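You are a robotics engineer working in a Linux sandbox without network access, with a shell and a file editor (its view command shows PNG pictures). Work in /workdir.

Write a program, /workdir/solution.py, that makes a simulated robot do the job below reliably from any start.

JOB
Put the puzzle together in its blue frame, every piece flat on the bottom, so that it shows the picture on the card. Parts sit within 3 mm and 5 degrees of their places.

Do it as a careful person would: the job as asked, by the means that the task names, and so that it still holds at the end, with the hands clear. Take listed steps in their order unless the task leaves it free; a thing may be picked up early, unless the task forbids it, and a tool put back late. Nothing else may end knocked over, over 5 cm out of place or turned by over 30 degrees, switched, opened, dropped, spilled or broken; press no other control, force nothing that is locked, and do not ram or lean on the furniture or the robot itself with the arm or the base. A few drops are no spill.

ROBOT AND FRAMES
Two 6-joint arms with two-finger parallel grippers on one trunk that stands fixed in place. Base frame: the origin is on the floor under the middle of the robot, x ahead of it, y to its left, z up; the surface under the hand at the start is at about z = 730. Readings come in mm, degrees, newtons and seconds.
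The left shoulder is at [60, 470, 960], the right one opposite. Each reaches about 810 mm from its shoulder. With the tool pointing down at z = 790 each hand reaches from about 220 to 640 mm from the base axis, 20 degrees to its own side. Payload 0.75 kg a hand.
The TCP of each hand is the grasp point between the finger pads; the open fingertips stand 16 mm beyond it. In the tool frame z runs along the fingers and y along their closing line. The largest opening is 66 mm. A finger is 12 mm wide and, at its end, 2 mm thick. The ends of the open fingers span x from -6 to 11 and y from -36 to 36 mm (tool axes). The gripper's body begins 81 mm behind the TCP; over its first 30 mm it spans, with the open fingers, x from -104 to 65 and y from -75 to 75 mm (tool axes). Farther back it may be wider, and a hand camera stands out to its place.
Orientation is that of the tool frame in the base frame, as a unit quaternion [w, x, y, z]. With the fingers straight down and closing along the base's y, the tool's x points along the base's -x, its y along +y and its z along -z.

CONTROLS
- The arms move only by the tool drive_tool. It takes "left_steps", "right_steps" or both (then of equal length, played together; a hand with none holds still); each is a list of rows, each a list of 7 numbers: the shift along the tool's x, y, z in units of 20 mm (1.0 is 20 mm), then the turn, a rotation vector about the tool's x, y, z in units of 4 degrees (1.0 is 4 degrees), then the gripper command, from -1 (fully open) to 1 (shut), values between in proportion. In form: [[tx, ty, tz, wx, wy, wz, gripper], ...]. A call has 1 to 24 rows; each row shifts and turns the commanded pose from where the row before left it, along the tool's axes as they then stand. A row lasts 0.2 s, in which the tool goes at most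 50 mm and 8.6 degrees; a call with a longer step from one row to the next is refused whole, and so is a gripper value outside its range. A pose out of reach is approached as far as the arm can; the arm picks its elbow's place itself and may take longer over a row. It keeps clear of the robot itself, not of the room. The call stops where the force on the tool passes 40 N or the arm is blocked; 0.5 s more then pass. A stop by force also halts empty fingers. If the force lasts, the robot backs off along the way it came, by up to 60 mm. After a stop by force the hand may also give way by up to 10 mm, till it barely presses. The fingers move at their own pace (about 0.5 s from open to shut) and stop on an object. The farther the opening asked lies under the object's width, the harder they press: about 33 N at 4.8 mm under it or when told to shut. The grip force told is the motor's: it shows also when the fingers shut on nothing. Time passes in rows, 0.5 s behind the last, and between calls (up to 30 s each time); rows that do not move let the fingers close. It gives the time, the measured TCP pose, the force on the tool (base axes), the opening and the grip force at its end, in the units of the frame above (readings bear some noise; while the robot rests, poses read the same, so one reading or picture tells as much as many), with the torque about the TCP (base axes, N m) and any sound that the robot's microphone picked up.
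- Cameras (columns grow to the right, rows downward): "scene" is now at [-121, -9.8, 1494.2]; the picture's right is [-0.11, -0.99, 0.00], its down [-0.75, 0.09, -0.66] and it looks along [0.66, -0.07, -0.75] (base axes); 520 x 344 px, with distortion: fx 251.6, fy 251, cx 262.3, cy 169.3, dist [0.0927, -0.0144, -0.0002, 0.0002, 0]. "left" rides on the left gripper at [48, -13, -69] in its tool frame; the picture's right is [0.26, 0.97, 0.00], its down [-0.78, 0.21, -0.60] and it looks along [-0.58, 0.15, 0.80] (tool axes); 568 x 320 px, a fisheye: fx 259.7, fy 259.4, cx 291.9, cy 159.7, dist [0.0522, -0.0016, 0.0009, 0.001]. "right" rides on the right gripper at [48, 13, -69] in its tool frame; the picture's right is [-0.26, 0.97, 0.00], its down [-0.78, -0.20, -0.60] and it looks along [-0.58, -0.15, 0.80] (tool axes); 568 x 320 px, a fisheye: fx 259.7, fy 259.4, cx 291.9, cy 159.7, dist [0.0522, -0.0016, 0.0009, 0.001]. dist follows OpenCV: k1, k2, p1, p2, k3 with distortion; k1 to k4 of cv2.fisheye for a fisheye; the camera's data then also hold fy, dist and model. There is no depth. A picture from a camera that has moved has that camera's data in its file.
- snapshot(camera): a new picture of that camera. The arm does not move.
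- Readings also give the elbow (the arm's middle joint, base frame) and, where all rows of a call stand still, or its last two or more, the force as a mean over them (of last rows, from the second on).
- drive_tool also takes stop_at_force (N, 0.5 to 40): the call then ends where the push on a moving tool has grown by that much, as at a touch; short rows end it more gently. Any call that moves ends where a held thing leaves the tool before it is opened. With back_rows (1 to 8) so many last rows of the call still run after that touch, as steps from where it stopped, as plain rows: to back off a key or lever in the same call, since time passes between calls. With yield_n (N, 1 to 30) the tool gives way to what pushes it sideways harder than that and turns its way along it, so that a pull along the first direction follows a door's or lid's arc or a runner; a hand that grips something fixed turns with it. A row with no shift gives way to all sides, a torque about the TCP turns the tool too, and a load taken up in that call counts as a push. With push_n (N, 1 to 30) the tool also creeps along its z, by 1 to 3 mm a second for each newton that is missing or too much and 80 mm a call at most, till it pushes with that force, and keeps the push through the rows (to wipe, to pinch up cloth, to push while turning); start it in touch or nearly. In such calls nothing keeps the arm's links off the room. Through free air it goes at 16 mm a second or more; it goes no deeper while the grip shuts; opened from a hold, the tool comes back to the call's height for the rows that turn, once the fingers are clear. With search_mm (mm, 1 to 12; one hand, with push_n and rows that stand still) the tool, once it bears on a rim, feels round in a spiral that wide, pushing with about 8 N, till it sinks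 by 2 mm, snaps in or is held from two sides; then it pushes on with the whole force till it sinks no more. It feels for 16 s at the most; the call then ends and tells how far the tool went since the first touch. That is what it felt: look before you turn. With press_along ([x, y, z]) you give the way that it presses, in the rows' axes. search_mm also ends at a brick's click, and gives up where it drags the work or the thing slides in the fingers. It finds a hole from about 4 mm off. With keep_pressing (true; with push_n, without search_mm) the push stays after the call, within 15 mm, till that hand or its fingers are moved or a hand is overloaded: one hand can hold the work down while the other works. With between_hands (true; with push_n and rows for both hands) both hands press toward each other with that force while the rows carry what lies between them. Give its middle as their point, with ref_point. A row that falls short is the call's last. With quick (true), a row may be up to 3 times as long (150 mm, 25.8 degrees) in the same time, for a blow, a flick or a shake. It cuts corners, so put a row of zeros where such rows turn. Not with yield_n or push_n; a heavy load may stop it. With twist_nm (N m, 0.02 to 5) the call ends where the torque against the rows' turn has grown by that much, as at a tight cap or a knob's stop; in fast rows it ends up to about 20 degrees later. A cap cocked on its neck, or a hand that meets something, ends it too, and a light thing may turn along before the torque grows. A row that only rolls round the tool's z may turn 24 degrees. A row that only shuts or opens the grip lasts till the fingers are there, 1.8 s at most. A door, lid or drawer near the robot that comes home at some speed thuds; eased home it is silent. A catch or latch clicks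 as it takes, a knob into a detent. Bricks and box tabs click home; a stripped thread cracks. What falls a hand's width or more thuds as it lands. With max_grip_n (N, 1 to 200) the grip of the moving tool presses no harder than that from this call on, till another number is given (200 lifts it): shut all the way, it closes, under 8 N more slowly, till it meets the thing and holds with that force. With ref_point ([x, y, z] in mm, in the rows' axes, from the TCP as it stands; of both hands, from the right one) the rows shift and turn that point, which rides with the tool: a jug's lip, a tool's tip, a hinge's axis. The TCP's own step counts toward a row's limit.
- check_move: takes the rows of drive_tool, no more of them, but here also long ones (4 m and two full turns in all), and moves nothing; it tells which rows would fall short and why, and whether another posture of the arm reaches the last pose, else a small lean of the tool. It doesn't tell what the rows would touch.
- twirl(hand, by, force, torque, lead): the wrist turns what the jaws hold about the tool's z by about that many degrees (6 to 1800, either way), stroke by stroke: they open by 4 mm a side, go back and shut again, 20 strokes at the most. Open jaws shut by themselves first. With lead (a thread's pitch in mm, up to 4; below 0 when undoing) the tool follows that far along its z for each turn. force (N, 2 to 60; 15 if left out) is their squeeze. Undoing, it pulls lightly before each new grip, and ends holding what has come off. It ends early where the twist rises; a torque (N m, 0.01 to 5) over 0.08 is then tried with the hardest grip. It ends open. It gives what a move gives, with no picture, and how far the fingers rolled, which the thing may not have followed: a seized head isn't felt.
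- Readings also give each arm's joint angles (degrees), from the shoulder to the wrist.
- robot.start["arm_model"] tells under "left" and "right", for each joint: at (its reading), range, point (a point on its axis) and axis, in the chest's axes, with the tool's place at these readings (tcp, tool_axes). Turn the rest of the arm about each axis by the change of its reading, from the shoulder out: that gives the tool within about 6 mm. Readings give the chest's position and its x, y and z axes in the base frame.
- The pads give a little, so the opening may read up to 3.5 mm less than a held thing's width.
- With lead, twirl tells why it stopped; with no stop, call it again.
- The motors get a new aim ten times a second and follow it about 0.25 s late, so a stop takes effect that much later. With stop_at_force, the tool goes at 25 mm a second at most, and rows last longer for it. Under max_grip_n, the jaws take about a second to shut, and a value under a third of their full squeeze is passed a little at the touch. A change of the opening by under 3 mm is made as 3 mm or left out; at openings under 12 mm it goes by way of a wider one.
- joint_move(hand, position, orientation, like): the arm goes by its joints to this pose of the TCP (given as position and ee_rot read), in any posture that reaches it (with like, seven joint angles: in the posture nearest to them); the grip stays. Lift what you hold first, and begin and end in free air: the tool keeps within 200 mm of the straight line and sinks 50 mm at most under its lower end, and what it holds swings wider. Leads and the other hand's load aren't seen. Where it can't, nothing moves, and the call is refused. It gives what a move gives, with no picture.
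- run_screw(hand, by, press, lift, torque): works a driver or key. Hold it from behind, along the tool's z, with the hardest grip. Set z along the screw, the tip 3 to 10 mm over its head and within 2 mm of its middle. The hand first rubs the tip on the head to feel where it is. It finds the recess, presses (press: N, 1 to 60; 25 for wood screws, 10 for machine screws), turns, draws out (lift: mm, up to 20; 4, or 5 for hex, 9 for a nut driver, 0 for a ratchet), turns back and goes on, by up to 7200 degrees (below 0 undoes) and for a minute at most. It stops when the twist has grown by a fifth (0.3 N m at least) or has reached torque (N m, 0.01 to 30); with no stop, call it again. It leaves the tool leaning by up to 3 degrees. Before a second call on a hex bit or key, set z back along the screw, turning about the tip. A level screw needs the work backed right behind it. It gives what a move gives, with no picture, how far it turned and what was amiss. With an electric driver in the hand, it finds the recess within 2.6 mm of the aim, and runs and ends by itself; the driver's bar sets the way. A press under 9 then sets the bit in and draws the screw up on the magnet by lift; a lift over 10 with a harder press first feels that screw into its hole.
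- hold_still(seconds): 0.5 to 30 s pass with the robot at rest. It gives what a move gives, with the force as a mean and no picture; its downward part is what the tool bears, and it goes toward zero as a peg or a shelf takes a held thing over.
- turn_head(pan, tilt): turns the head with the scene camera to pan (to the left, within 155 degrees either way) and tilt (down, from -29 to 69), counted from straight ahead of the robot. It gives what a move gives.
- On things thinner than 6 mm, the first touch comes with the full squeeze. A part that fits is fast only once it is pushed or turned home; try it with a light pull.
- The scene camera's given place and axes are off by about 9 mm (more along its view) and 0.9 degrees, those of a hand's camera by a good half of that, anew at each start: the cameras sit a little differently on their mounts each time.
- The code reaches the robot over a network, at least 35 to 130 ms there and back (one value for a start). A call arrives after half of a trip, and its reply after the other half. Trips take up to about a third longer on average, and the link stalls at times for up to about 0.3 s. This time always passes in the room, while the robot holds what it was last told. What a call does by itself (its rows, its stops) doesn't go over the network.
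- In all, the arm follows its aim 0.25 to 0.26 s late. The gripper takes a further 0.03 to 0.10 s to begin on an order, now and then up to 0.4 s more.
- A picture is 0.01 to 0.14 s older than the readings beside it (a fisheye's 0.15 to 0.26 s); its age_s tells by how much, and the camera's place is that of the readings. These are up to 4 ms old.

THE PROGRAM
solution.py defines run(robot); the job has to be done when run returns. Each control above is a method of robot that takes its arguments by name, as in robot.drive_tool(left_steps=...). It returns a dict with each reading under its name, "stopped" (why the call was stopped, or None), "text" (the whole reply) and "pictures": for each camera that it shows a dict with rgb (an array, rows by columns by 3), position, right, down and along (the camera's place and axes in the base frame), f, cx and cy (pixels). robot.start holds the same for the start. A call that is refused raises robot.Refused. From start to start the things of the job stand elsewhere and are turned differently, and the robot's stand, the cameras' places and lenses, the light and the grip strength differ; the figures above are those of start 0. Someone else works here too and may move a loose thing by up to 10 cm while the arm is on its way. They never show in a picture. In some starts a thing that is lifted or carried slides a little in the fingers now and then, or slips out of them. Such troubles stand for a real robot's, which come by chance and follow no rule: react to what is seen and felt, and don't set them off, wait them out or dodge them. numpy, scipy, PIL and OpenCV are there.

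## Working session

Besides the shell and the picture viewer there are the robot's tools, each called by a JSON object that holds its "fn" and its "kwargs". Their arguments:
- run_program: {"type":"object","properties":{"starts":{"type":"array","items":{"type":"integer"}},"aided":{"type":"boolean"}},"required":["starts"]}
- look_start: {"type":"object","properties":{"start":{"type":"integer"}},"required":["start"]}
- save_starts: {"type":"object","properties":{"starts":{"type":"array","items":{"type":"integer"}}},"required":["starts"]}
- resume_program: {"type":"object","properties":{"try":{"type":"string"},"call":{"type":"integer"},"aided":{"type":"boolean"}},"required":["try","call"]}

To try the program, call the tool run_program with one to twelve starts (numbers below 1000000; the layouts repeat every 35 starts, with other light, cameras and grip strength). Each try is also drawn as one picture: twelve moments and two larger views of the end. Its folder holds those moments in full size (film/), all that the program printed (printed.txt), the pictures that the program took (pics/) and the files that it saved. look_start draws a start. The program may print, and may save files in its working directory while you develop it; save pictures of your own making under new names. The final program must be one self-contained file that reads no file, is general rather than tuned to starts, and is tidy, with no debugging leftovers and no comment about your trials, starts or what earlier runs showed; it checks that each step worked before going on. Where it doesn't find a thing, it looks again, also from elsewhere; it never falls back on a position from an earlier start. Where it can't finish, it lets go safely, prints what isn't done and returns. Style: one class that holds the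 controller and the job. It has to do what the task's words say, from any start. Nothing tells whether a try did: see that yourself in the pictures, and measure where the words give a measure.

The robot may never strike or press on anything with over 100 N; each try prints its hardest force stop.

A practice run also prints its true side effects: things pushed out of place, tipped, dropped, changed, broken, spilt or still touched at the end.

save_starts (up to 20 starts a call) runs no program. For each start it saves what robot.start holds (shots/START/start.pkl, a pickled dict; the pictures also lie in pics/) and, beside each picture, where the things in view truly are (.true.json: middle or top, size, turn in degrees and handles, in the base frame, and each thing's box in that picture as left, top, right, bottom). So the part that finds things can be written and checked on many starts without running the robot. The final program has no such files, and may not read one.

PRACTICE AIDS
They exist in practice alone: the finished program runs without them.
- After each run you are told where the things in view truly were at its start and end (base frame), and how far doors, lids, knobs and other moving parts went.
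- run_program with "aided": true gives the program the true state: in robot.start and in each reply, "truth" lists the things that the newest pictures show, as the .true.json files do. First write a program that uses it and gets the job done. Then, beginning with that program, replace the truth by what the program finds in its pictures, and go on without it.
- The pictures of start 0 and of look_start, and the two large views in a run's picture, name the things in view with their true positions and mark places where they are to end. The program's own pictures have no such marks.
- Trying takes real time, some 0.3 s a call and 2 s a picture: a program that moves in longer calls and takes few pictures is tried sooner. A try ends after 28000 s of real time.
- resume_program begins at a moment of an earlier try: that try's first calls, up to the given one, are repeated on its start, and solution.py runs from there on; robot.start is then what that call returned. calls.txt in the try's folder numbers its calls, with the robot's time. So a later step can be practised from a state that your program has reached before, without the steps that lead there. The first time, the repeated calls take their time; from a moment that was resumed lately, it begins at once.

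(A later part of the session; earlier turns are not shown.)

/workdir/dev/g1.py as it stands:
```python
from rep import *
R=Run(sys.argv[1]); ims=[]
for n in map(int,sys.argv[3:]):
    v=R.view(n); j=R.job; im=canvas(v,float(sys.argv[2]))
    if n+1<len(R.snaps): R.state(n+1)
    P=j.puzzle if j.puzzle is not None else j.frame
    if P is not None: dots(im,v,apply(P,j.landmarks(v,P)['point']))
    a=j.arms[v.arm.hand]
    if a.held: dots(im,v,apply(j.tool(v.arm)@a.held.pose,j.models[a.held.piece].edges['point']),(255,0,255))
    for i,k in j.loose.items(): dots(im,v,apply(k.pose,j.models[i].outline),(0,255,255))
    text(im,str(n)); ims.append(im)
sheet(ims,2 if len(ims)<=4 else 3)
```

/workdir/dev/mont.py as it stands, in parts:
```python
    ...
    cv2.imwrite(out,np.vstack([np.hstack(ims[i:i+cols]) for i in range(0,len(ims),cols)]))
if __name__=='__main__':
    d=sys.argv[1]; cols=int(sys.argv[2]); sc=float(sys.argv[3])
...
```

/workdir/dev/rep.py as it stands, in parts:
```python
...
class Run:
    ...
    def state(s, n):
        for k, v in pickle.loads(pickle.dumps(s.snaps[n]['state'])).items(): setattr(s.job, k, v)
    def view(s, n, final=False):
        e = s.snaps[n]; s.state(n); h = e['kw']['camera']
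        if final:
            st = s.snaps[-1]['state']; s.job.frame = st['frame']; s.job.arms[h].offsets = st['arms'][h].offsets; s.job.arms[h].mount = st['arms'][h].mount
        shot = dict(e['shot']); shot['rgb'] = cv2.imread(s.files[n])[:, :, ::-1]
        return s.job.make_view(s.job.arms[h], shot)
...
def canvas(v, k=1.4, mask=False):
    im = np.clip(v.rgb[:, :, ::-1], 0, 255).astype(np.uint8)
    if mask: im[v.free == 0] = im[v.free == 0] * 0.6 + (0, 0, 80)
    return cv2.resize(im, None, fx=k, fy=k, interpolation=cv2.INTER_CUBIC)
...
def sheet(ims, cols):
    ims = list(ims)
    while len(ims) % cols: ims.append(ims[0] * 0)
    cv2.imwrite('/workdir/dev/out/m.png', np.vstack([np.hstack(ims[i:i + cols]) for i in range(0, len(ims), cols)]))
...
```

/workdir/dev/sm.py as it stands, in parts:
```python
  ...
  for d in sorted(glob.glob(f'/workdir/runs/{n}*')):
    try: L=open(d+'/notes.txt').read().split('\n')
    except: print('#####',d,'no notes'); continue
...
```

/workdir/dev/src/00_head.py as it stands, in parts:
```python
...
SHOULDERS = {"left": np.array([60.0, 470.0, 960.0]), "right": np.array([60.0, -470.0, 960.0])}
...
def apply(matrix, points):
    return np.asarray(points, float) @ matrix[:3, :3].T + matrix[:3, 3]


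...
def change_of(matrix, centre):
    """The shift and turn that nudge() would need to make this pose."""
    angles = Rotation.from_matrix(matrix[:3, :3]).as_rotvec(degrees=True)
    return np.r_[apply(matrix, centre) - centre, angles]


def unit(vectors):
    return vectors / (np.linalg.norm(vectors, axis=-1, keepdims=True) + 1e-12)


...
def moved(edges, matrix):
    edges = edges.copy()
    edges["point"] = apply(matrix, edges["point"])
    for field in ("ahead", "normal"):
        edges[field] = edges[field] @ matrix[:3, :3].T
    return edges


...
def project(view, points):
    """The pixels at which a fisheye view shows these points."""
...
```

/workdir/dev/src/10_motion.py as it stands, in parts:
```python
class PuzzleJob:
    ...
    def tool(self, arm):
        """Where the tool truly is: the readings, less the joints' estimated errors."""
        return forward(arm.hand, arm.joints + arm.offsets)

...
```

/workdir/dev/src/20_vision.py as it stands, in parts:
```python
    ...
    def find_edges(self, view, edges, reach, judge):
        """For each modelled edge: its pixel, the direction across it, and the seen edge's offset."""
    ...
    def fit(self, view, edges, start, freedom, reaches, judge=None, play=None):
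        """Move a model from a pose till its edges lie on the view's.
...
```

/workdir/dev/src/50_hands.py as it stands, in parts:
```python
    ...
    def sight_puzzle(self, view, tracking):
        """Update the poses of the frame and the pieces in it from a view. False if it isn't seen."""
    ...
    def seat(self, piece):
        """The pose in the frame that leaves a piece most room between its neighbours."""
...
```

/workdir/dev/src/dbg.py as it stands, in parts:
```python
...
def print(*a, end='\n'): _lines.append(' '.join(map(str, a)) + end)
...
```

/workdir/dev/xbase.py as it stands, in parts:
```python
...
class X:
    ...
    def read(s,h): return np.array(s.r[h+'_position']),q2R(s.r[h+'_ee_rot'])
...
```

View /workdir/dev/out/m.png

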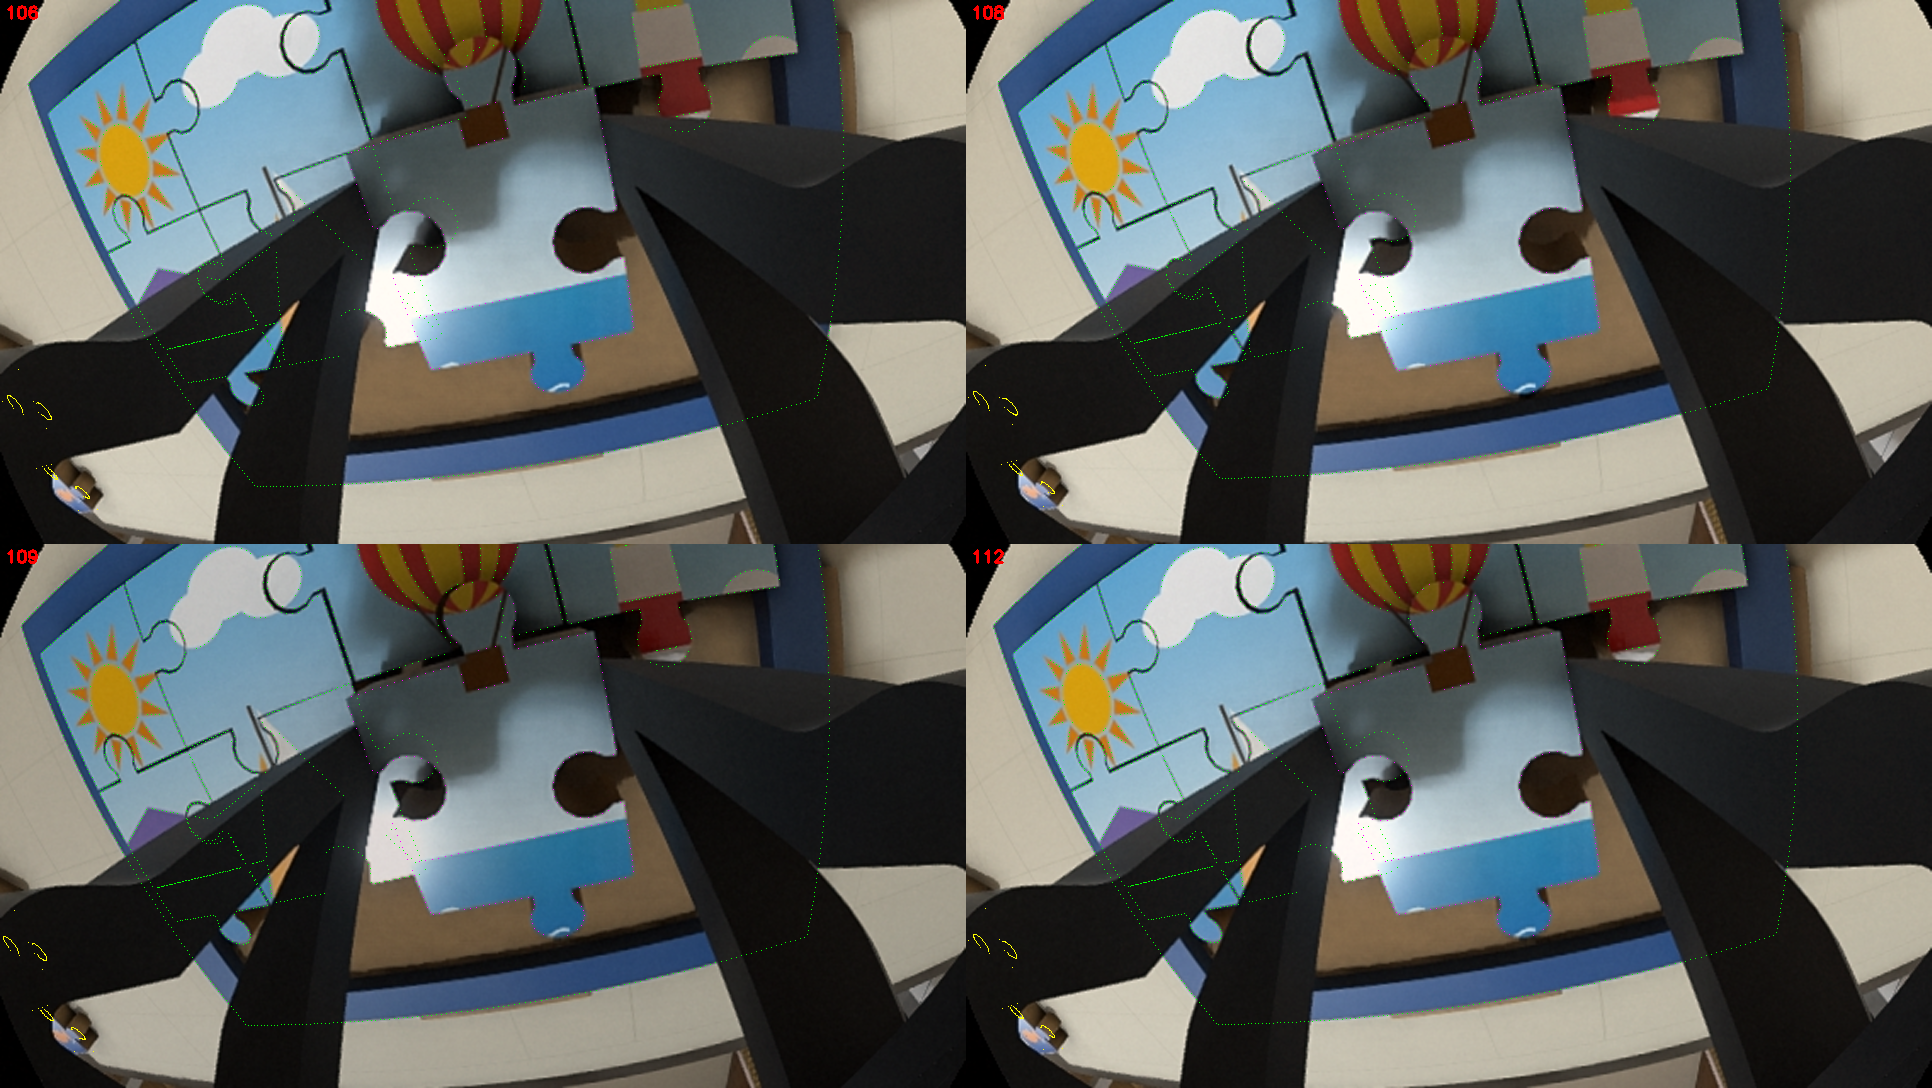

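```bash
cd /workdir/dev; cat > h2.py <<'E'
from rep import *
R=Run(sys.argv[1]); j=R.job
for n in map(int,sys.argv[2:]):
    R.state(n); print(n,' '.join(f"P{p}{change_of(T,j.models[p].centre)[[0,1,5]].round(1)}" for p,T in j.placed.items()))
E
python h2.py 019_start2 100 106 112 125 137 150 160; python h2.py 019_start3 145 150 165 182 200;  python h2.py 019_start7 140 145 160 176 245 255 283; python h2.py 019_start14 215 220 248; rm -f out/m.png; python g1.py 019_start3 1.7 150 152 165 181
```

```text
100 P8[-0.7  0.4  0.6] P9[-0.6  0.7 -0. ] P10[-0.7  0.3 -0.6] P11[-1.  -0.   0.3] P4[-0.3  0.8  0.8] P5[-0.7  1.   0. ]
106 P8[-0.4  0.5  0.2] P9[-0.5  0.6 -0.2] P10[-0.3  0.2 -0.7] P11[-0.6 -0.1  0.2] P4[-0.   0.8  0.9] P5[-0.6  1.2 -0.2]
112 P8[-0.4  0.7  0.1] P9[-0.9  0.6 -0.3] P10[-0.5  0.4 -0.6] P11[-0.6 -0.   0.2] P4[-0.5  0.6 -0. ] P5[-0.9  1.   0.8]
125 P8[-0.5  0.8 -0. ] P9[-1.   0.6 -0.4] P10[-0.7  0.4 -0.4] P11[-0.7  0.2  0.1] P4[-0.6  0.5 -0. ] P5[-1.2  1.   0.9]
137 P8[-0.5  0.8 -0. ] P9[-0.9  0.5 -0.5] P10[-0.7  0.3 -0.4] P11[-0.7  0.1  0. ] P4[-0.6  0.5 -0.1] P5[-1.   0.8  0.8]
150 P8[-0.4  0.4  0. ] P9[-0.8  0.3 -0.3] P10[-1.   0.5 -0.1] P11[-1.   0.2 -0.2] P4[-0.4  0.3 -0. ] P5[-0.9  0.7  0.7]
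160 P8[-0.4  0.3 -0.1] P9[-0.6  0.  -0.4] P10[-0.9  0.2 -0.3] P11[-0.8 -0.1 -0.4] P4[-0.4  0.3  0. ] P5[-0.8  0.3  0. ] P6[-0.8  0.1 -0.6]
145 P8[-0.4  0.6 -0. ] P9[-0.6  0.4 -0.6] P10[-0.4  0.3 -0.2] P11[-0.4  0.3  0.3] P4[-0.7  0.2 -0.4] P5[-0.4  0.2  0.1] P6[-0.7  0.7 -0.7]
150 P8[-0.4  0.7  0.1] P9[-0.5  0.7 -0.5] P10[-0.2  0.8 -0.1] P11[-0.3  1.   0.4] P4[-0.5  0.3 -0.3] P5[-0.2  0.5  0.2] P6[-0.5  1.  -0.5]
165 P8[-0.7  0.6  0.2] P9[-0.8  0.6 -0.4] P10[-0.3  1.   0. ] P11[-1.3  1.  -0. ] P4[-0.8  0.2 -0.2] P5[-0.5  0.4  0.3] P6[-0.7  0.9 -0.1]
182 P8[-0.9  0.5  0.2] P9[-1.   0.6 -0.3] P10[-0.9  0.9  0.2] P11[-1.4  1.1 -0. ] P4[-1.   0.1 -0.2] P5[-0.6  0.4  0.3] P6[-0.8  1.1 -0.2]
200 P8[-0.7  0.2  0.2] P9[-0.9  0.3 -0.4] P10[-0.8  0.6  0.2] P11[-1.   0.6  0.8] P4[-0.8 -0.2 -0.2] P5[-0.5  0.1  0.3] P6[-1.   0.6 -0.4] P7[-0.3  0.6  0.2]
140 P8[-0.1  0.2  0.7] P9[0.3 0.6 0.2] P10[-0.1  0.1 -1. ] P11[-0.3 -0.5  0.1] P4[0.2 0.2 0.6] P5[0.3 0.7 0.1]
145 P8[-0.1  0.3  0.9] P9[ 0.   0.9 -0. ] P10[-0.3  0.3 -1.3] P11[-0.3 -0.4  0.1] P4[0.3 0.2 0.4] P5[-0.1  0.8 -0.2]
160 P8[-0.   0.2  0.9] P9[-0.   0.7 -0.1] P10[-0.3  0.1 -1. ] P11[-0.3 -0.6 -0.1] P4[0.4 0.1 0.4] P5[0.1 0.4 0.2]
176 P8[-0.5 -0.1  0.6] P9[-0.2  0.2 -0.1] P10[-0.5 -0.  -0.7] P11[-0.5 -0.6 -0. ] P4[0.  0.1 0.8] P5[-0.6  0.4 -0. ]
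245 P8[0.7 0.7 0.3] P9[-0.4  0.8 -0.4] P10[ 0.9  0.7 -0.6] P11[-0.4  1.1 -0. ] P4[ 0.4  1.  -0.6] P5[0.8 1.  0.4] P6[-0.3  1.2 -0.3] P7[-0.5  1.1  0.4] P0[0.1 1.2 0.1]
255 P8[0.8 0.2 0.2] P9[-0.   0.5 -0.4] P10[ 1.2  0.3 -0.6] P11[-0.1  0.7 -0. ] P4[ 0.3  0.8 -0.9] P5[0.7 0.7 0.1] P6[ 0.9  0.7 -0.3] P7[0.6 0.8 0.1] P0[0.1 0.7 0.5]
283 P8[0.5 0.2 0.1] P9[-0.2  0.6 -0.4] P10[ 1.1  0.4 -0.6] P11[-0.2  0.8 -0. ] P4[ 0.2  0.8 -0.8] P5[0.5 0.7 0.2] P6[ 0.8  0.9 -0.4] P7[0.5 0.8 0.1] P0[-0.1  0.8  0.9]
215 P8[-1.1  0.4  0.4] P9[-1.1  0.6  0.2] P10[-0.8  0.8 -0.1] P11[-1.7  0.8  0.1] P4[-0.6  0.6  0.1] P5[-0.8  0.7 -0.2] P6[-0.9  1.1  0.5] P7[-0.4  1.3 -0.2] P0[-0.5  0.9 -0. ] P1[-0.1  1.   0.7] P2[-0.7  1.   0.1]
220 P8[-1.9  0.7  0.5] P9[-1.9  1.   0.3] P10[-1.6  1.3 -0. ] P11[-2.5  1.4  0.2] P4[-2.1  0.9  0.3] P5[-1.4  1.2 -0.1] P6[-1.6  1.7  0.2] P7[-1.2  2.1  0.2] P0[-0.9  1.1 -0.7] P1[-0.7  1.5  0.8] P2[-1.8  1.6 -0. ]
248 P8[-2.1  0.9  0.5] P9[-2.2  1.1  0.3] P10[-1.9  1.4 -0. ] P11[-2.8  1.5  0.2] P4[-2.5  1.2  0.3] P5[-1.7  1.2 -0.3] P6[-2.2  1.9 -0.1] P7[-1.8  2.1  0.1] P0[-0.5  1.4 -0.2] P1[-1.2  1.7  0.5] P2[-2.3  1.9  0.4]
```

View /workdir/dev/out/m.png

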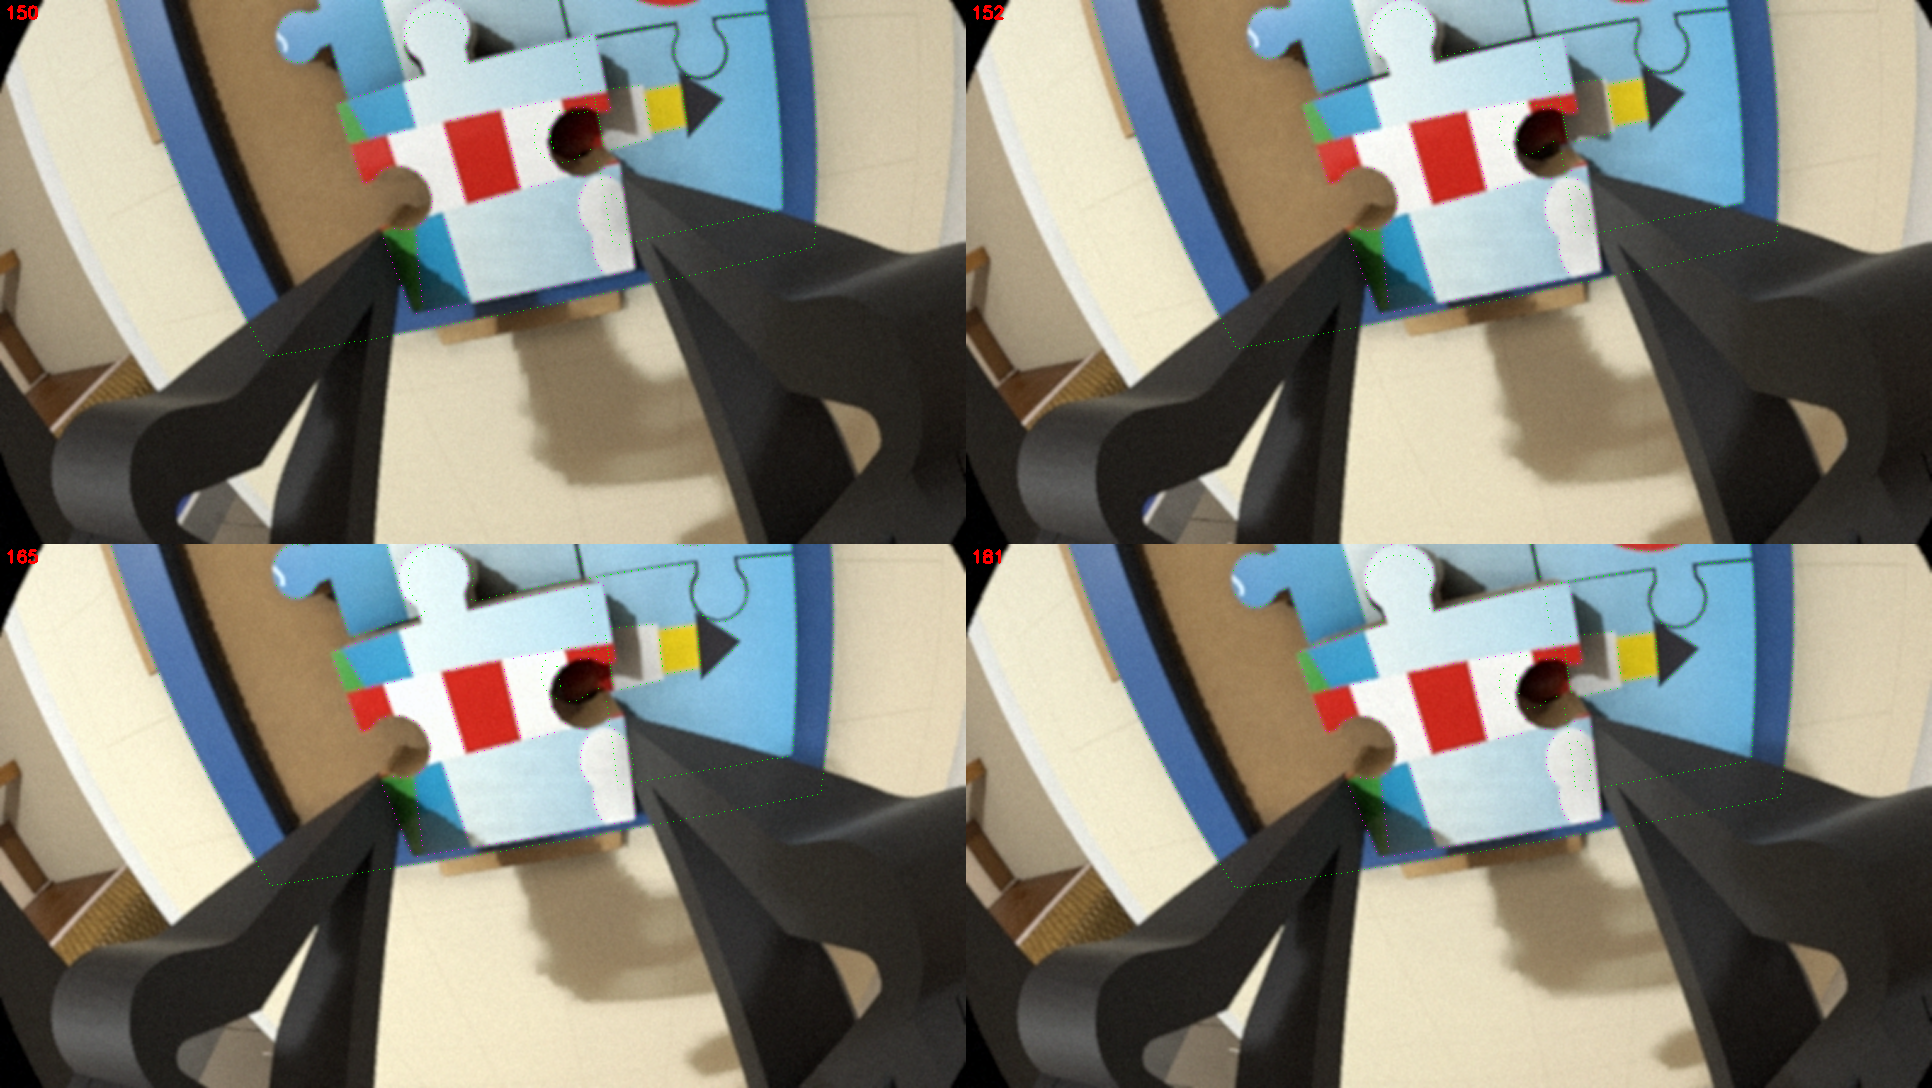

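```bash
cd /workdir/dev; cat > h3.py <<'E'
from rep import *
import re
def ins_of(R):
    L=open(R.dir+'/notes.txt').read().split('\n'); ins=[]; n=0
    for l in L:
        w=l.split()
        if len(w)<2: continue
        if w[0]=='snap': n=int(w[1])
        elif w[1]=='==': ins.append(dict(p=int(w[3]),hand=w[4],s=[],at=[],g=l[l.index('['):l.index(']')+6]))
        elif w[1]=='at': ins[-1]['at'].append([n,np.array(l[l.index('[')+1:l.index(']')].split(),float),np.array(l[l.rindex('[')+1:l.rindex(']')].split(),float),''])
        elif w[1]=='SWEEP': ins[-1]['s'].append(n); ins[-1]['at'][-1][3]='S'
    return ins
if __name__=='__main__':
  for name in sys.argv[1:]:
    R=Run(name); j=R.job
    for k in ins_of(R):
        if len(k['s'])<8: continue
        print(name,'P',k['p'],k['hand'],k['g'],k['s'][0],k['s'][-1]); line=''
        for i,(n,a,g,f) in enumerate(k['at']):
            nxt=i+1<len(k['at']) and k['at'][i+1][3]
            if not(f or nxt): continue
            R.state(n+1); seat=change_of(j.seat(k['p']),j.models[k['p']].centre)
            out=unit((j.tool(j.arms[k['hand']])[:3,3]-SHOULDERS[k['hand']])@j.frame[:3,:2]); ac=out[::-1]*(-1,1); d=a[:2]-seat[:2]
            if not f: line+=f"\n   from({d@ac:4.1f},{d@out:4.1f},h{a[2]-16:4.1f})"
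            else: line+=f" ->({d@ac:4.1f},{d@out:4.1f},h{a[2]-16:4.1f} tilt{a[3]:4.1f},{a[4]:4.1f} yaw{a[5]-seat[5]:4.1f})"
        print(out,line)
E
python h3.py 019_start2 019_start3 019_start7 019_start14 019_start9 019_start0
```

```text
019_start2 P 6 right [0. 1.] 10.0 106 137
[-0.63  0.78] 
   from( 0.4,-1.5,h 2.9) ->(-0.6, 1.8,h-0.3 tilt 0.1,-0.0 yaw 0.1) ->(-0.7, 2.2,h-0.3 tilt 0.1, 0.2 yaw 0.2)
   from(-1.1,-2.1,h 1.8) ->(-0.6, 2.2,h-0.3 tilt 0.2, 0.3 yaw 0.1) ->(-0.7, 2.1,h-0.4 tilt 0.2, 0.1 yaw 0.3)
   from( 0.7,-1.4,h 3.2) ->( 0.8, 2.4,h-0.3 tilt-0.1, 0.1 yaw 0.1) ->( 1.4, 3.5,h-0.2 tilt 0.1, 0.3 yaw-0.0)
   from(-1.1,-1.6,h 2.5) ->(-1.5, 3.9,h-0.3 tilt 0.2, 0.3 yaw-0.3) ->(-1.6, 3.9,h-0.3 tilt 0.2, 0.5 yaw-0.2)
   from( 0.3,-1.6,h 2.8) ->( 0.7, 4.0,h-0.2 tilt 0.2, 0.2 yaw 0.2) ->( 0.8, 5.2,h-0.2 tilt 0.4, 0.7 yaw 0.1)
   from( 1.1,-1.6,h 3.5) ->( 0.6, 2.5,h-0.2 tilt-0.1, 0.2 yaw 0.3) ->( 0.6, 3.1,h-0.3 tilt 0.2, 0.6 yaw 0.2)
   from(-1.1,-1.6,h 5.3) ->(-1.8, 3.5,h-0.3 tilt 0.3, 0.5 yaw-0.4) ->(-1.8, 4.1,h-0.3 tilt-0.1, 0.3 yaw-0.4)
019_start3 P 7 right [-1. -0.] 10.0 150 182
[-0.38  0.92] 
   from(-0.0,-0.8,h 3.7) ->(-0.6, 3.2,h 0.0 tilt 0.2, 0.1 yaw-0.1) ->(-0.6, 3.5,h-0.4 tilt 1.3, 0.6 yaw-0.2)
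   from( 0.8,-1.6,h 3.4) ->( 0.9, 2.7,h-0.1 tilt 0.4, 0.2 yaw 0.0) ->( 0.9, 2.7,h-0.2 tilt 0.9, 0.8 yaw-0.1)
   from( 0.6,-1.1,h 2.7) ->( 0.8, 0.8,h-0.1 tilt 0.4, 1.1 yaw 0.2) ->( 0.1, 1.3,h-1.0 tilt 0.3, 1.7 yaw 0.0)
   from(-0.2,-0.5,h 2.3) ->(-0.7, 1.9,h-0.1 tilt 0.7, 0.4 yaw 0.1) ->(-0.4, 2.0,h 0.0 tilt 0.3, 0.3 yaw-0.1)
   from( 1.1,-2.4,h 2.9) ->(-0.7, 4.7,h-0.0 tilt 0.5, 0.2 yaw 0.1) ->(-0.9, 5.6,h-0.2 tilt 0.8, 0.3 yaw 0.1)
   from( 0.5,-0.7,h 2.6) ->( 0.1, 5.1,h-0.0 tilt 0.6, 0.3 yaw 0.0) ->( 0.1, 5.1,h-0.2 tilt 0.7, 0.7 yaw-0.1)
   from(-1.6,-2.5,h 3.5) ->(-0.1, 4.3,h-0.1 tilt 0.4, 0.0 yaw 0.1) ->(-0.2, 4.8,h-0.2 tilt 0.6, 0.3 yaw-0.1)
019_start7 P 6 right [0. 1.] 10.0 142 176
[-0.56  0.83] 
   from(-0.3,-1.2,h 2.4) ->(-0.2, 3.0,h 0.2 tilt 0.2, 0.3 yaw 0.4) ->(-0.2, 4.1,h 0.1 tilt 0.4, 0.4 yaw 0.5)
   from( 0.0,-2.3,h 1.6) ->( 0.2, 1.3,h 0.1 tilt 0.4, 0.5 yaw 0.0) ->( 0.4, 2.2,h 0.3 tilt 0.5, 0.7 yaw-0.0)
   from( 0.7,-0.8,h 4.9) ->( 0.5, 4.3,h 0.1 tilt 0.8, 0.6 yaw 0.0) ->( 0.4, 3.9,h 0.1 tilt 0.4, 0.4 yaw 0.2)
   from(-0.8,-2.1,h 2.2) ->(-0.8, 3.8,h 0.1 tilt 0.6, 0.4 yaw 0.1) ->(-1.0, 4.6,h 0.0 tilt 0.6, 0.7 yaw 0.5)
   from(-0.6,-2.2,h 3.2) ->( 0.0, 4.1,h 0.2 tilt 0.3, 0.5 yaw-0.1) ->( 0.2, 5.4,h 0.1 tilt 0.3, 0.6 yaw 0.3)
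   from( 0.2,-2.0,h 2.2) ->( 1.7, 3.5,h 0.3 tilt 0.3, 0.3 yaw 0.1) ->( 1.8, 4.1,h-0.1 tilt 0.6, 0.5 yaw-0.1)
   from(-1.0,-2.2,h 2.0) ->(-1.0, 3.8,h 0.4 tilt 0.5, 0.5 yaw-0.1) ->(-1.0, 4.0,h 0.1 tilt 0.5, 0.4 yaw 0.2)
019_start7 P 1 right [0. 1.] 10.0 250 283
[-0.68  0.73] 
   from( 0.0,-1.5,h 4.3) ->( 2.3,-0.2,h-2.7 tilt-8.2, 0.7 yaw-0.0) ->( 0.2, 0.7,h-4.7 tilt 4.7,-0.5 yaw 0.4)
   from( 0.3,-1.3,h 4.6) ->( 0.8, 2.8,h-0.8 tilt-0.2, 0.1 yaw 0.1) ->( 0.5, 3.2,h-0.8 tilt 0.1,-0.4 yaw 0.2)
   from( 0.7,-3.1,h 0.7) ->( 0.6, 3.8,h 0.6 tilt 0.6, 0.1 yaw-0.2) ->( 0.3, 2.6,h-0.7 tilt 0.6, 0.4 yaw-0.4)
   from( 0.1,-1.4,h 3.4) ->(-0.8, 3.8,h 1.0 tilt 0.6, 0.2 yaw-0.2) ->(-1.0, 2.0,h-0.8 tilt 0.4, 0.2 yaw 0.2)
   from( 0.2,-1.0,h 5.0) ->( 0.2, 2.2,h-0.6 tilt 0.3,-0.1 yaw 0.3) ->( 0.2, 2.4,h-0.7 tilt 0.5, 0.2 yaw 0.1)
   from( 0.6,-2.7,h 1.6) ->( 1.7, 3.4,h-0.7 tilt 0.3, 0.1 yaw 0.1) ->( 2.1, 4.1,h-0.7 tilt 0.7, 1.1 yaw 0.1)
   from(-1.4,-0.6,h 4.6) ->(-1.0, 3.4,h-0.7 tilt 0.7, 0.2 yaw 0.3) ->(-1.0, 4.1,h-0.8 tilt 0.7, 0.6 yaw 1.0)
019_start14 P 3 right [0. 1.] 10.0 218 248
[-0.72  0.7 ] 
   from( 0.1,-3.8,h 2.1) ->( 0.6, 2.7,h 0.7 tilt 1.4, 1.0 yaw-0.6) ->( 0.4, 5.3,h 0.9 tilt 1.7, 0.7 yaw-0.1)
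   from( 0.4,-1.9,h 3.0) ->(-0.5, 1.7,h 0.4 tilt 2.4, 1.6 yaw-0.1) ->(-0.7, 1.9,h 0.4 tilt 3.2, 1.7 yaw 0.4)
   from( 0.8,-0.5,h 3.8) ->( 1.2, 4.0,h 1.0 tilt 0.9, 0.3 yaw-0.3) ->( 1.2, 4.3,h 0.8 tilt 0.7, 0.1 yaw-0.2)
   from(-0.1,-2.0,h 1.2) ->(-0.0, 1.8,h 0.8 tilt 1.1, 0.5 yaw 0.3) ->(-0.3, 2.0,h 0.7 tilt 1.0, 0.2 yaw 0.6)
   from( 0.0,-0.5,h 4.0) ->(-0.7, 2.6,h 1.0 tilt 0.9, 0.1 yaw 0.2) ->(-0.9, 2.8,h 0.7 tilt 1.3, 0.4 yaw 0.4)
   from( 1.5,-2.1,h 2.9) ->( 1.5, 3.3,h 1.1 tilt-0.3,-0.1 yaw 0.1) ->( 1.1, 3.9,h 0.5 tilt 1.8, 0.7 yaw 0.0)
   from(-1.8,-1.5,h 3.1) ->(-1.7, 3.4,h 0.9 tilt 0.9, 0.1 yaw 0.1) ->(-1.9, 3.7,h 0.7 tilt 1.4, 0.2 yaw 0.5)
019_start9 P 10 right [-1. -0.] 10.0 167 195
[-0.46  0.89] 
   from( 0.7,-2.4,h 2.2) ->( 0.5, 1.5,h-0.3 tilt-0.1, 0.3 yaw-0.5) ->( 0.4, 1.5,h-0.4 tilt-0.1, 0.1 yaw-0.4)
   from( 0.3,-2.5,h-0.0) ->( 0.9, 2.4,h-0.1 tilt 0.5, 0.1 yaw-0.0) ->( 0.9, 2.6,h-0.3 tilt 0.2, 0.1 yaw-0.1)
   from( 0.9,-2.9,h-0.2) ->( 0.6, 1.9,h-0.3 tilt 0.1, 0.2 yaw-0.5) ->( 0.6, 1.9,h-0.3 tilt 0.2, 0.2 yaw-0.6)
   from(-0.7,-2.6,h 0.7) ->(-0.6, 3.6,h-0.1 tilt 0.5, 0.4 yaw-0.2) ->(-0.6, 3.8,h-0.1 tilt 0.6,-0.1 yaw-0.4)
   from(-0.2,-1.7,h 3.2) ->(-0.3, 2.6,h-0.2 tilt 0.3, 0.1 yaw-0.1) ->(-0.4, 3.2,h-0.2 tilt 0.6,-0.2 yaw-0.2)
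   from( 0.3,-1.3,h 2.5) ->( 1.0, 4.0,h-0.1 tilt 0.7, 0.2 yaw-0.1) ->( 0.8, 4.1,h-0.2 tilt 0.6, 0.1 yaw-0.5)
   from(-1.0,-1.7,h 2.7) ->(-0.9, 2.1,h-0.5 tilt 0.7, 0.1 yaw 0.0) ->(-0.8, 2.3,h-0.2 tilt 0.7, 0.6 yaw 0.4)
019_start0 P 2 right [-1. -0.] 10.0 196 216
[-0.57  0.82] 
   from( 0.1,-1.1,h 3.0) ->( 0.7, 0.7,h-1.9 tilt 0.3, 3.1 yaw 0.4) ->( 0.7, 0.7,h-2.9 tilt-0.1, 6.1 yaw-0.0)
   from( 0.3,-2.7,h 3.7) ->( 0.5, 1.1,h-0.6 tilt-0.1, 0.8 yaw 0.1) ->( 0.2, 1.0,h-1.0 tilt 0.1, 1.6 yaw 0.0)
   from( 0.7,-1.0,h 3.5) ->( 0.6, 4.2,h-0.1 tilt-0.0, 0.1 yaw 0.7) ->( 0.7, 4.5,h-0.1 tilt 0.0, 0.1 yaw 0.5)
   from(-1.0,-1.3,h 0.5) ->(-0.8, 1.4,h-0.2 tilt 0.7, 0.0 yaw 0.1) ->(-1.0, 1.5,h-0.4 tilt 1.1, 0.1 yaw 0.3)
   from(-0.0,-1.6,h 2.9) ->(-0.2, 0.1,h-4.6 tilt-0.1, 0.1 yaw-0.1)
```

```bash
cd /workdir/dev; grep -l search_mm /workdir/runs/*/calls.txt | head; for r in 0 2 3 7 9 14; do echo "== $r"; awk '/snap/{n=$2} /SEAT/{print n, $0}' /workdir/runs/019_start$r/notes.txt | awk '($NF>1.5 || /unseen/)' | sed 's/  */ /g' | awk '{c[$4]++; if (c[$4]<=2) print}' | head -8; done
```

```text
== 0
244 634.8 SEAT 3 [-2.21 1.96 3.19 1.67 -0.63 -0.15] 0.66 4.26
246 652.2 SEAT 3 [-1.75 2.08 3.12 2.62 -0.34 -0.49] 0.66 4.81
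== 2
191 516.2 SEAT 0 [-0.13 -0.84 2.46 5.88 0.43 1.43] 0.94 5.02
268 745.1 SEAT 3 [-0.52 0.52 1.76 3.07 -0.12 0.24] 0.71 3.73
270 760.2 SEAT 3 [-0.63 0.64 1.16 2.01 0. 0.18] 0.65 2.46
== 3
122 298.3 SEAT 5 [-0.1 0.29 3.56 2.76 2.33 0.74] 0.78 5.89
138 348.1 SEAT 6 [-0.74 0.71 0.89 0.89 0.67 -0.69] 0.58 1.57
281 703.7 SEAT 3 [-0.43 1.58 2.34 3.8 -0.12 0.42] 0.59 4.79
291 741.8 SEAT unseen 9 0.36
294 745.7 SEAT unseen 5 0.31
304 765.0 SEAT 0 [-0.3 -0.13 0.16 1.22 2.22 0.2 ] 0.66 1.55
306 767.1 SEAT 2 [-0.4 0.58 -0.18 -4.03 0.31 0.06] 0.62 1.61
== 7
355 888.5 SEAT 3 [-0.53 0.61 1.74 2.81 0.29 -0.22] 0.68 3.58
357 904.9 SEAT 3 [-0.52 0.69 1.64 2.33 0.59 -0.31] 0.7 3.19
367 941.5 SEAT unseen 9 0.38
370 944.9 SEAT unseen 5 0.31
== 9
69 201.1 SEAT 5 [ 0.31 -0.26 1.73 1.51 1.48 -0.13] 0.65 3.1
267 734.9 SEAT unseen 9 0.38
270 738.7 SEAT unseen 5 0.32
== 14
273 737.0 SEAT 3 [-1. 1.82 2.81 2.53 -0.12 -0.75] 0.67 4.44
275 751.7 SEAT 3 [-0.78 0.89 2.55 2.65 -0.15 -0.87] 0.71 4.26
```

```bash
cd /workdir/dev; sed -n '100,103p' /workdir/runs/019_start2/calls.txt | cut -c1-200; grep -l "search_mm\|push_n" *.py old/*.py 2>/dev/null | head; cat > s1.py <<'E'
from rep import *
ims=[]
for name,n,p in (('019_start0',244,3),('019_start3',281,3),('019_start3',291,9),('019_start3',294,5)):
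    R=Run(name); v=R.view(n); j=R.job; j.puzzle=j.frame if n>285 else j.puzzle; j.note=lambda *a:None
    j.sight_puzzle(v,False); m=j.models[p]; T=j.puzzle@j.seat(p)
    k=4; im=canvas(v,k)
    e=moved(m.edges,T); px,ac,off,free=j.find_edges(v,e,3,j.colour_edges)
    for u,a,o in zip(px,ac,off):
        cv2.circle(im,tuple(np.round((u+.5)*k-.5).astype(int).tolist()),1,(0,0,255) if np.isnan(o) else (0,255,0),-1)
        if not np.isnan(o): cv2.circle(im,tuple(np.round((u+a*o+.5)*k-.5).astype(int).tolist()),1,(255,0,255),-1)
    c=(project(v,apply(T,m.centre))*k).astype(int); im=cv2.copyMakeBorder(im,400,400,400,400,0); ims.append(im[c[1]+100:c[1]+700,c[0]+50:c[0]+750])
sheet(ims,2)
E
rm -f out/m.png; python s1.py
```

```text
100 133.7 s drive_tool
101 134.7 s drive_tool
102 135.9 s drive_tool
103 137.3 s drive_tool
```

View /workdir/dev/out/m.png

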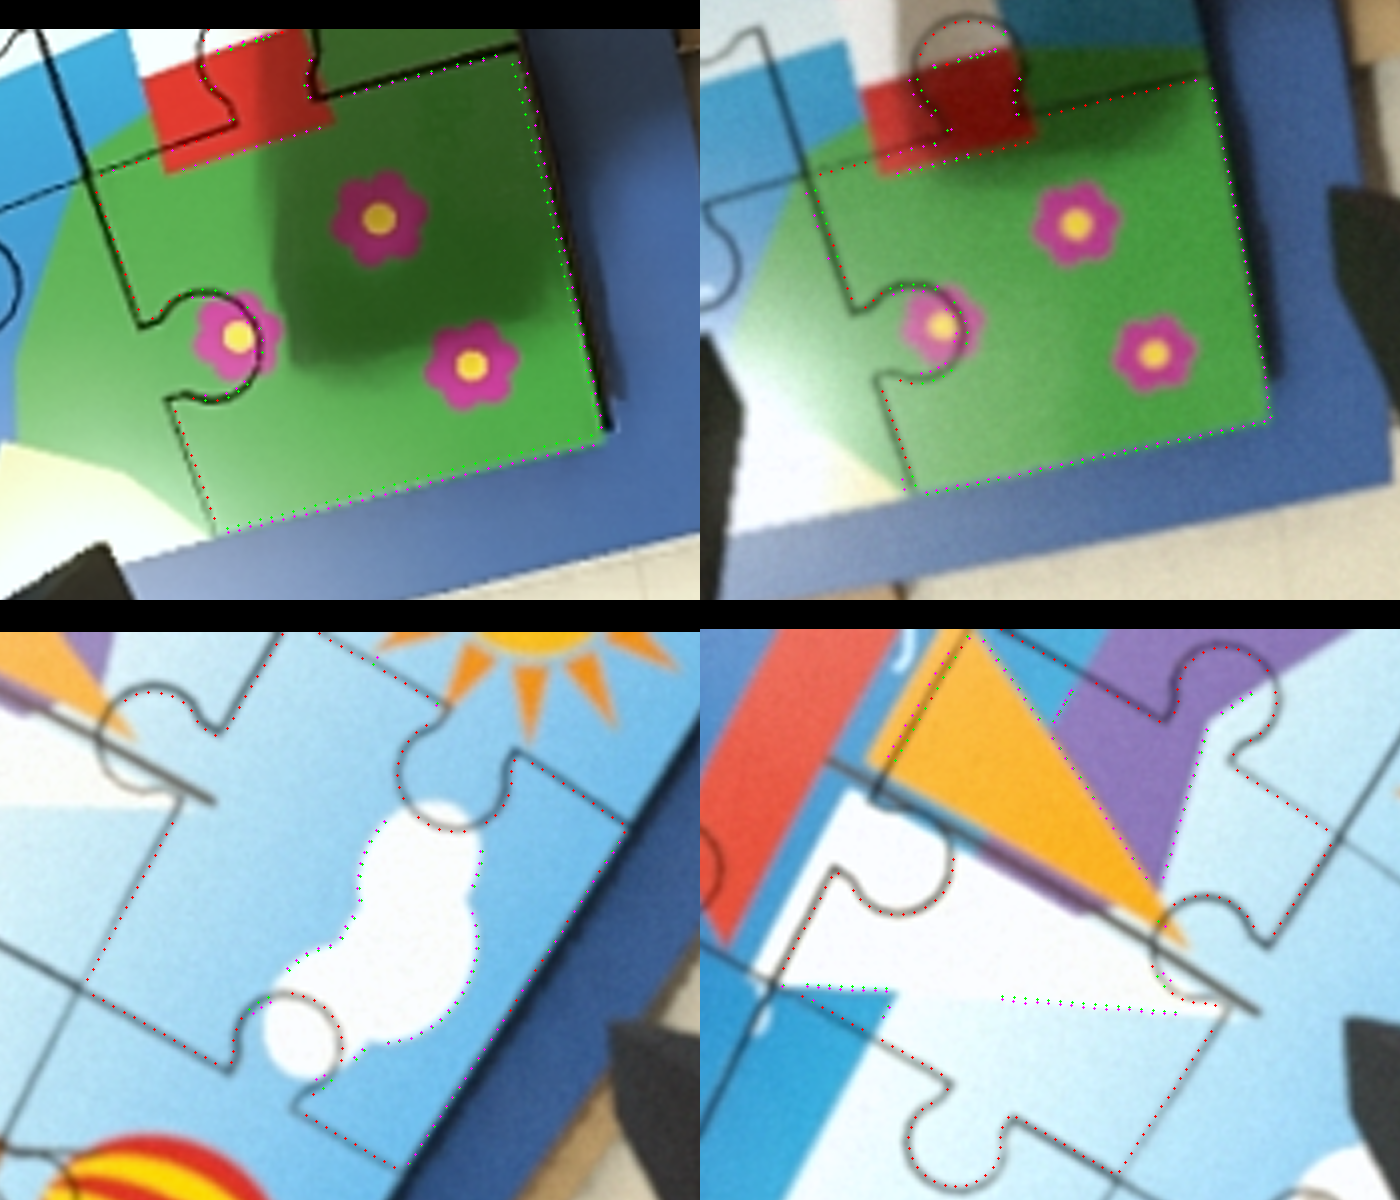

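```bash
cd /workdir/dev; cat > s2.py <<'E'
from rep import *
acc={p:[] for p in range(12)}
for name in ('019_start0','019_start2','019_start3','019_start7','019_start9','019_start14'):
    R=Run(name); j=R.job; j.note=lambda *a:None; cnt={}
    for n,e in enumerate(R.snaps):
        a=e['state']['arms'][e['kw']['camera']]
        if not a.held or cnt.get((a.held.piece,n//25),0)>=1: continue
        cnt[a.held.piece,n//25]=1
        v=R.view(n); a=v.arm; m=j.models[a.held.piece]
        out=np.isnan(m.edges['outer'][:,0])
        f=j.fit(v,m.edges,j.tool(a)@a.held.pose,(2,2,2,3,3,2),(5,3,2,2))
        if f.support<0.6: continue
        f=j.fit(v,m.edges[out],f.pose,(2,2,2,3,3,2),(3,2,2))
        e=moved(m.edges,f.pose); px,ac,off,free=j.find_edges(v,e,4,j.colour_edges)
        sc=((project(v,e['point']+0.1*e['normal'])-px)*ac).sum(1)*10
        acc[a.held.piece].append(off/sc)
im=cv2.cvtColor(j.picture,cv2.COLOR_RGB2BGR)//2+100
for p,L in acc.items():
    L=np.array(L); m=j.models[p]; ok=(~np.isnan(L)).sum(0)>=3; med=np.nanmedian(L[:,ok],0); E=m.edges[ok]
    print(p,len(L),'outline mean',np.mean(med[np.isnan(E['outer'][:,0])]).round(2),'rms inside',np.sqrt(np.mean(med[~np.isnan(E['outer'][:,0])]**2)).round(2))
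    for e,d in zip(E,med):
        a=e['point'][:2]*(8,-8)+(799.5,599.5); b=a+e['normal'][:2]*(8,-8)*d*8
        cv2.line(im,tuple(a.astype(int).tolist()),tuple(b.astype(int).tolist()),(0,0,200) if abs(d)>.3 else (0,0,0),2); cv2.circle(im,tuple(a.astype(int).tolist()),2,(255,0,0),-1)
cv2.imwrite('out/m.png',im)
E
rm -f out/m.png; python s2.py 2>&1 | grep -v Warn
```

```text
0 8 outline mean 0.0 rms inside 0.09
1 11 outline mean 0.0 rms inside 0.12
2 11 outline mean -0.01 rms inside 0.09
3 12 outline mean -0.01 rms inside 0.11
4 9 outline mean -0.0 rms inside 0.05
5 7 outline mean 0.01 rms inside 0.09
6 11 outline mean 0.01 rms inside 0.06
7 9 outline mean 0.01 rms inside 0.09
8 9 outline mean 0.01 rms inside 0.11
9 8 outline mean 0.01 rms inside 0.07
10 11 outline mean -0.01 rms inside 0.09
11 6 outline mean -0.01 rms inside 0.07
```

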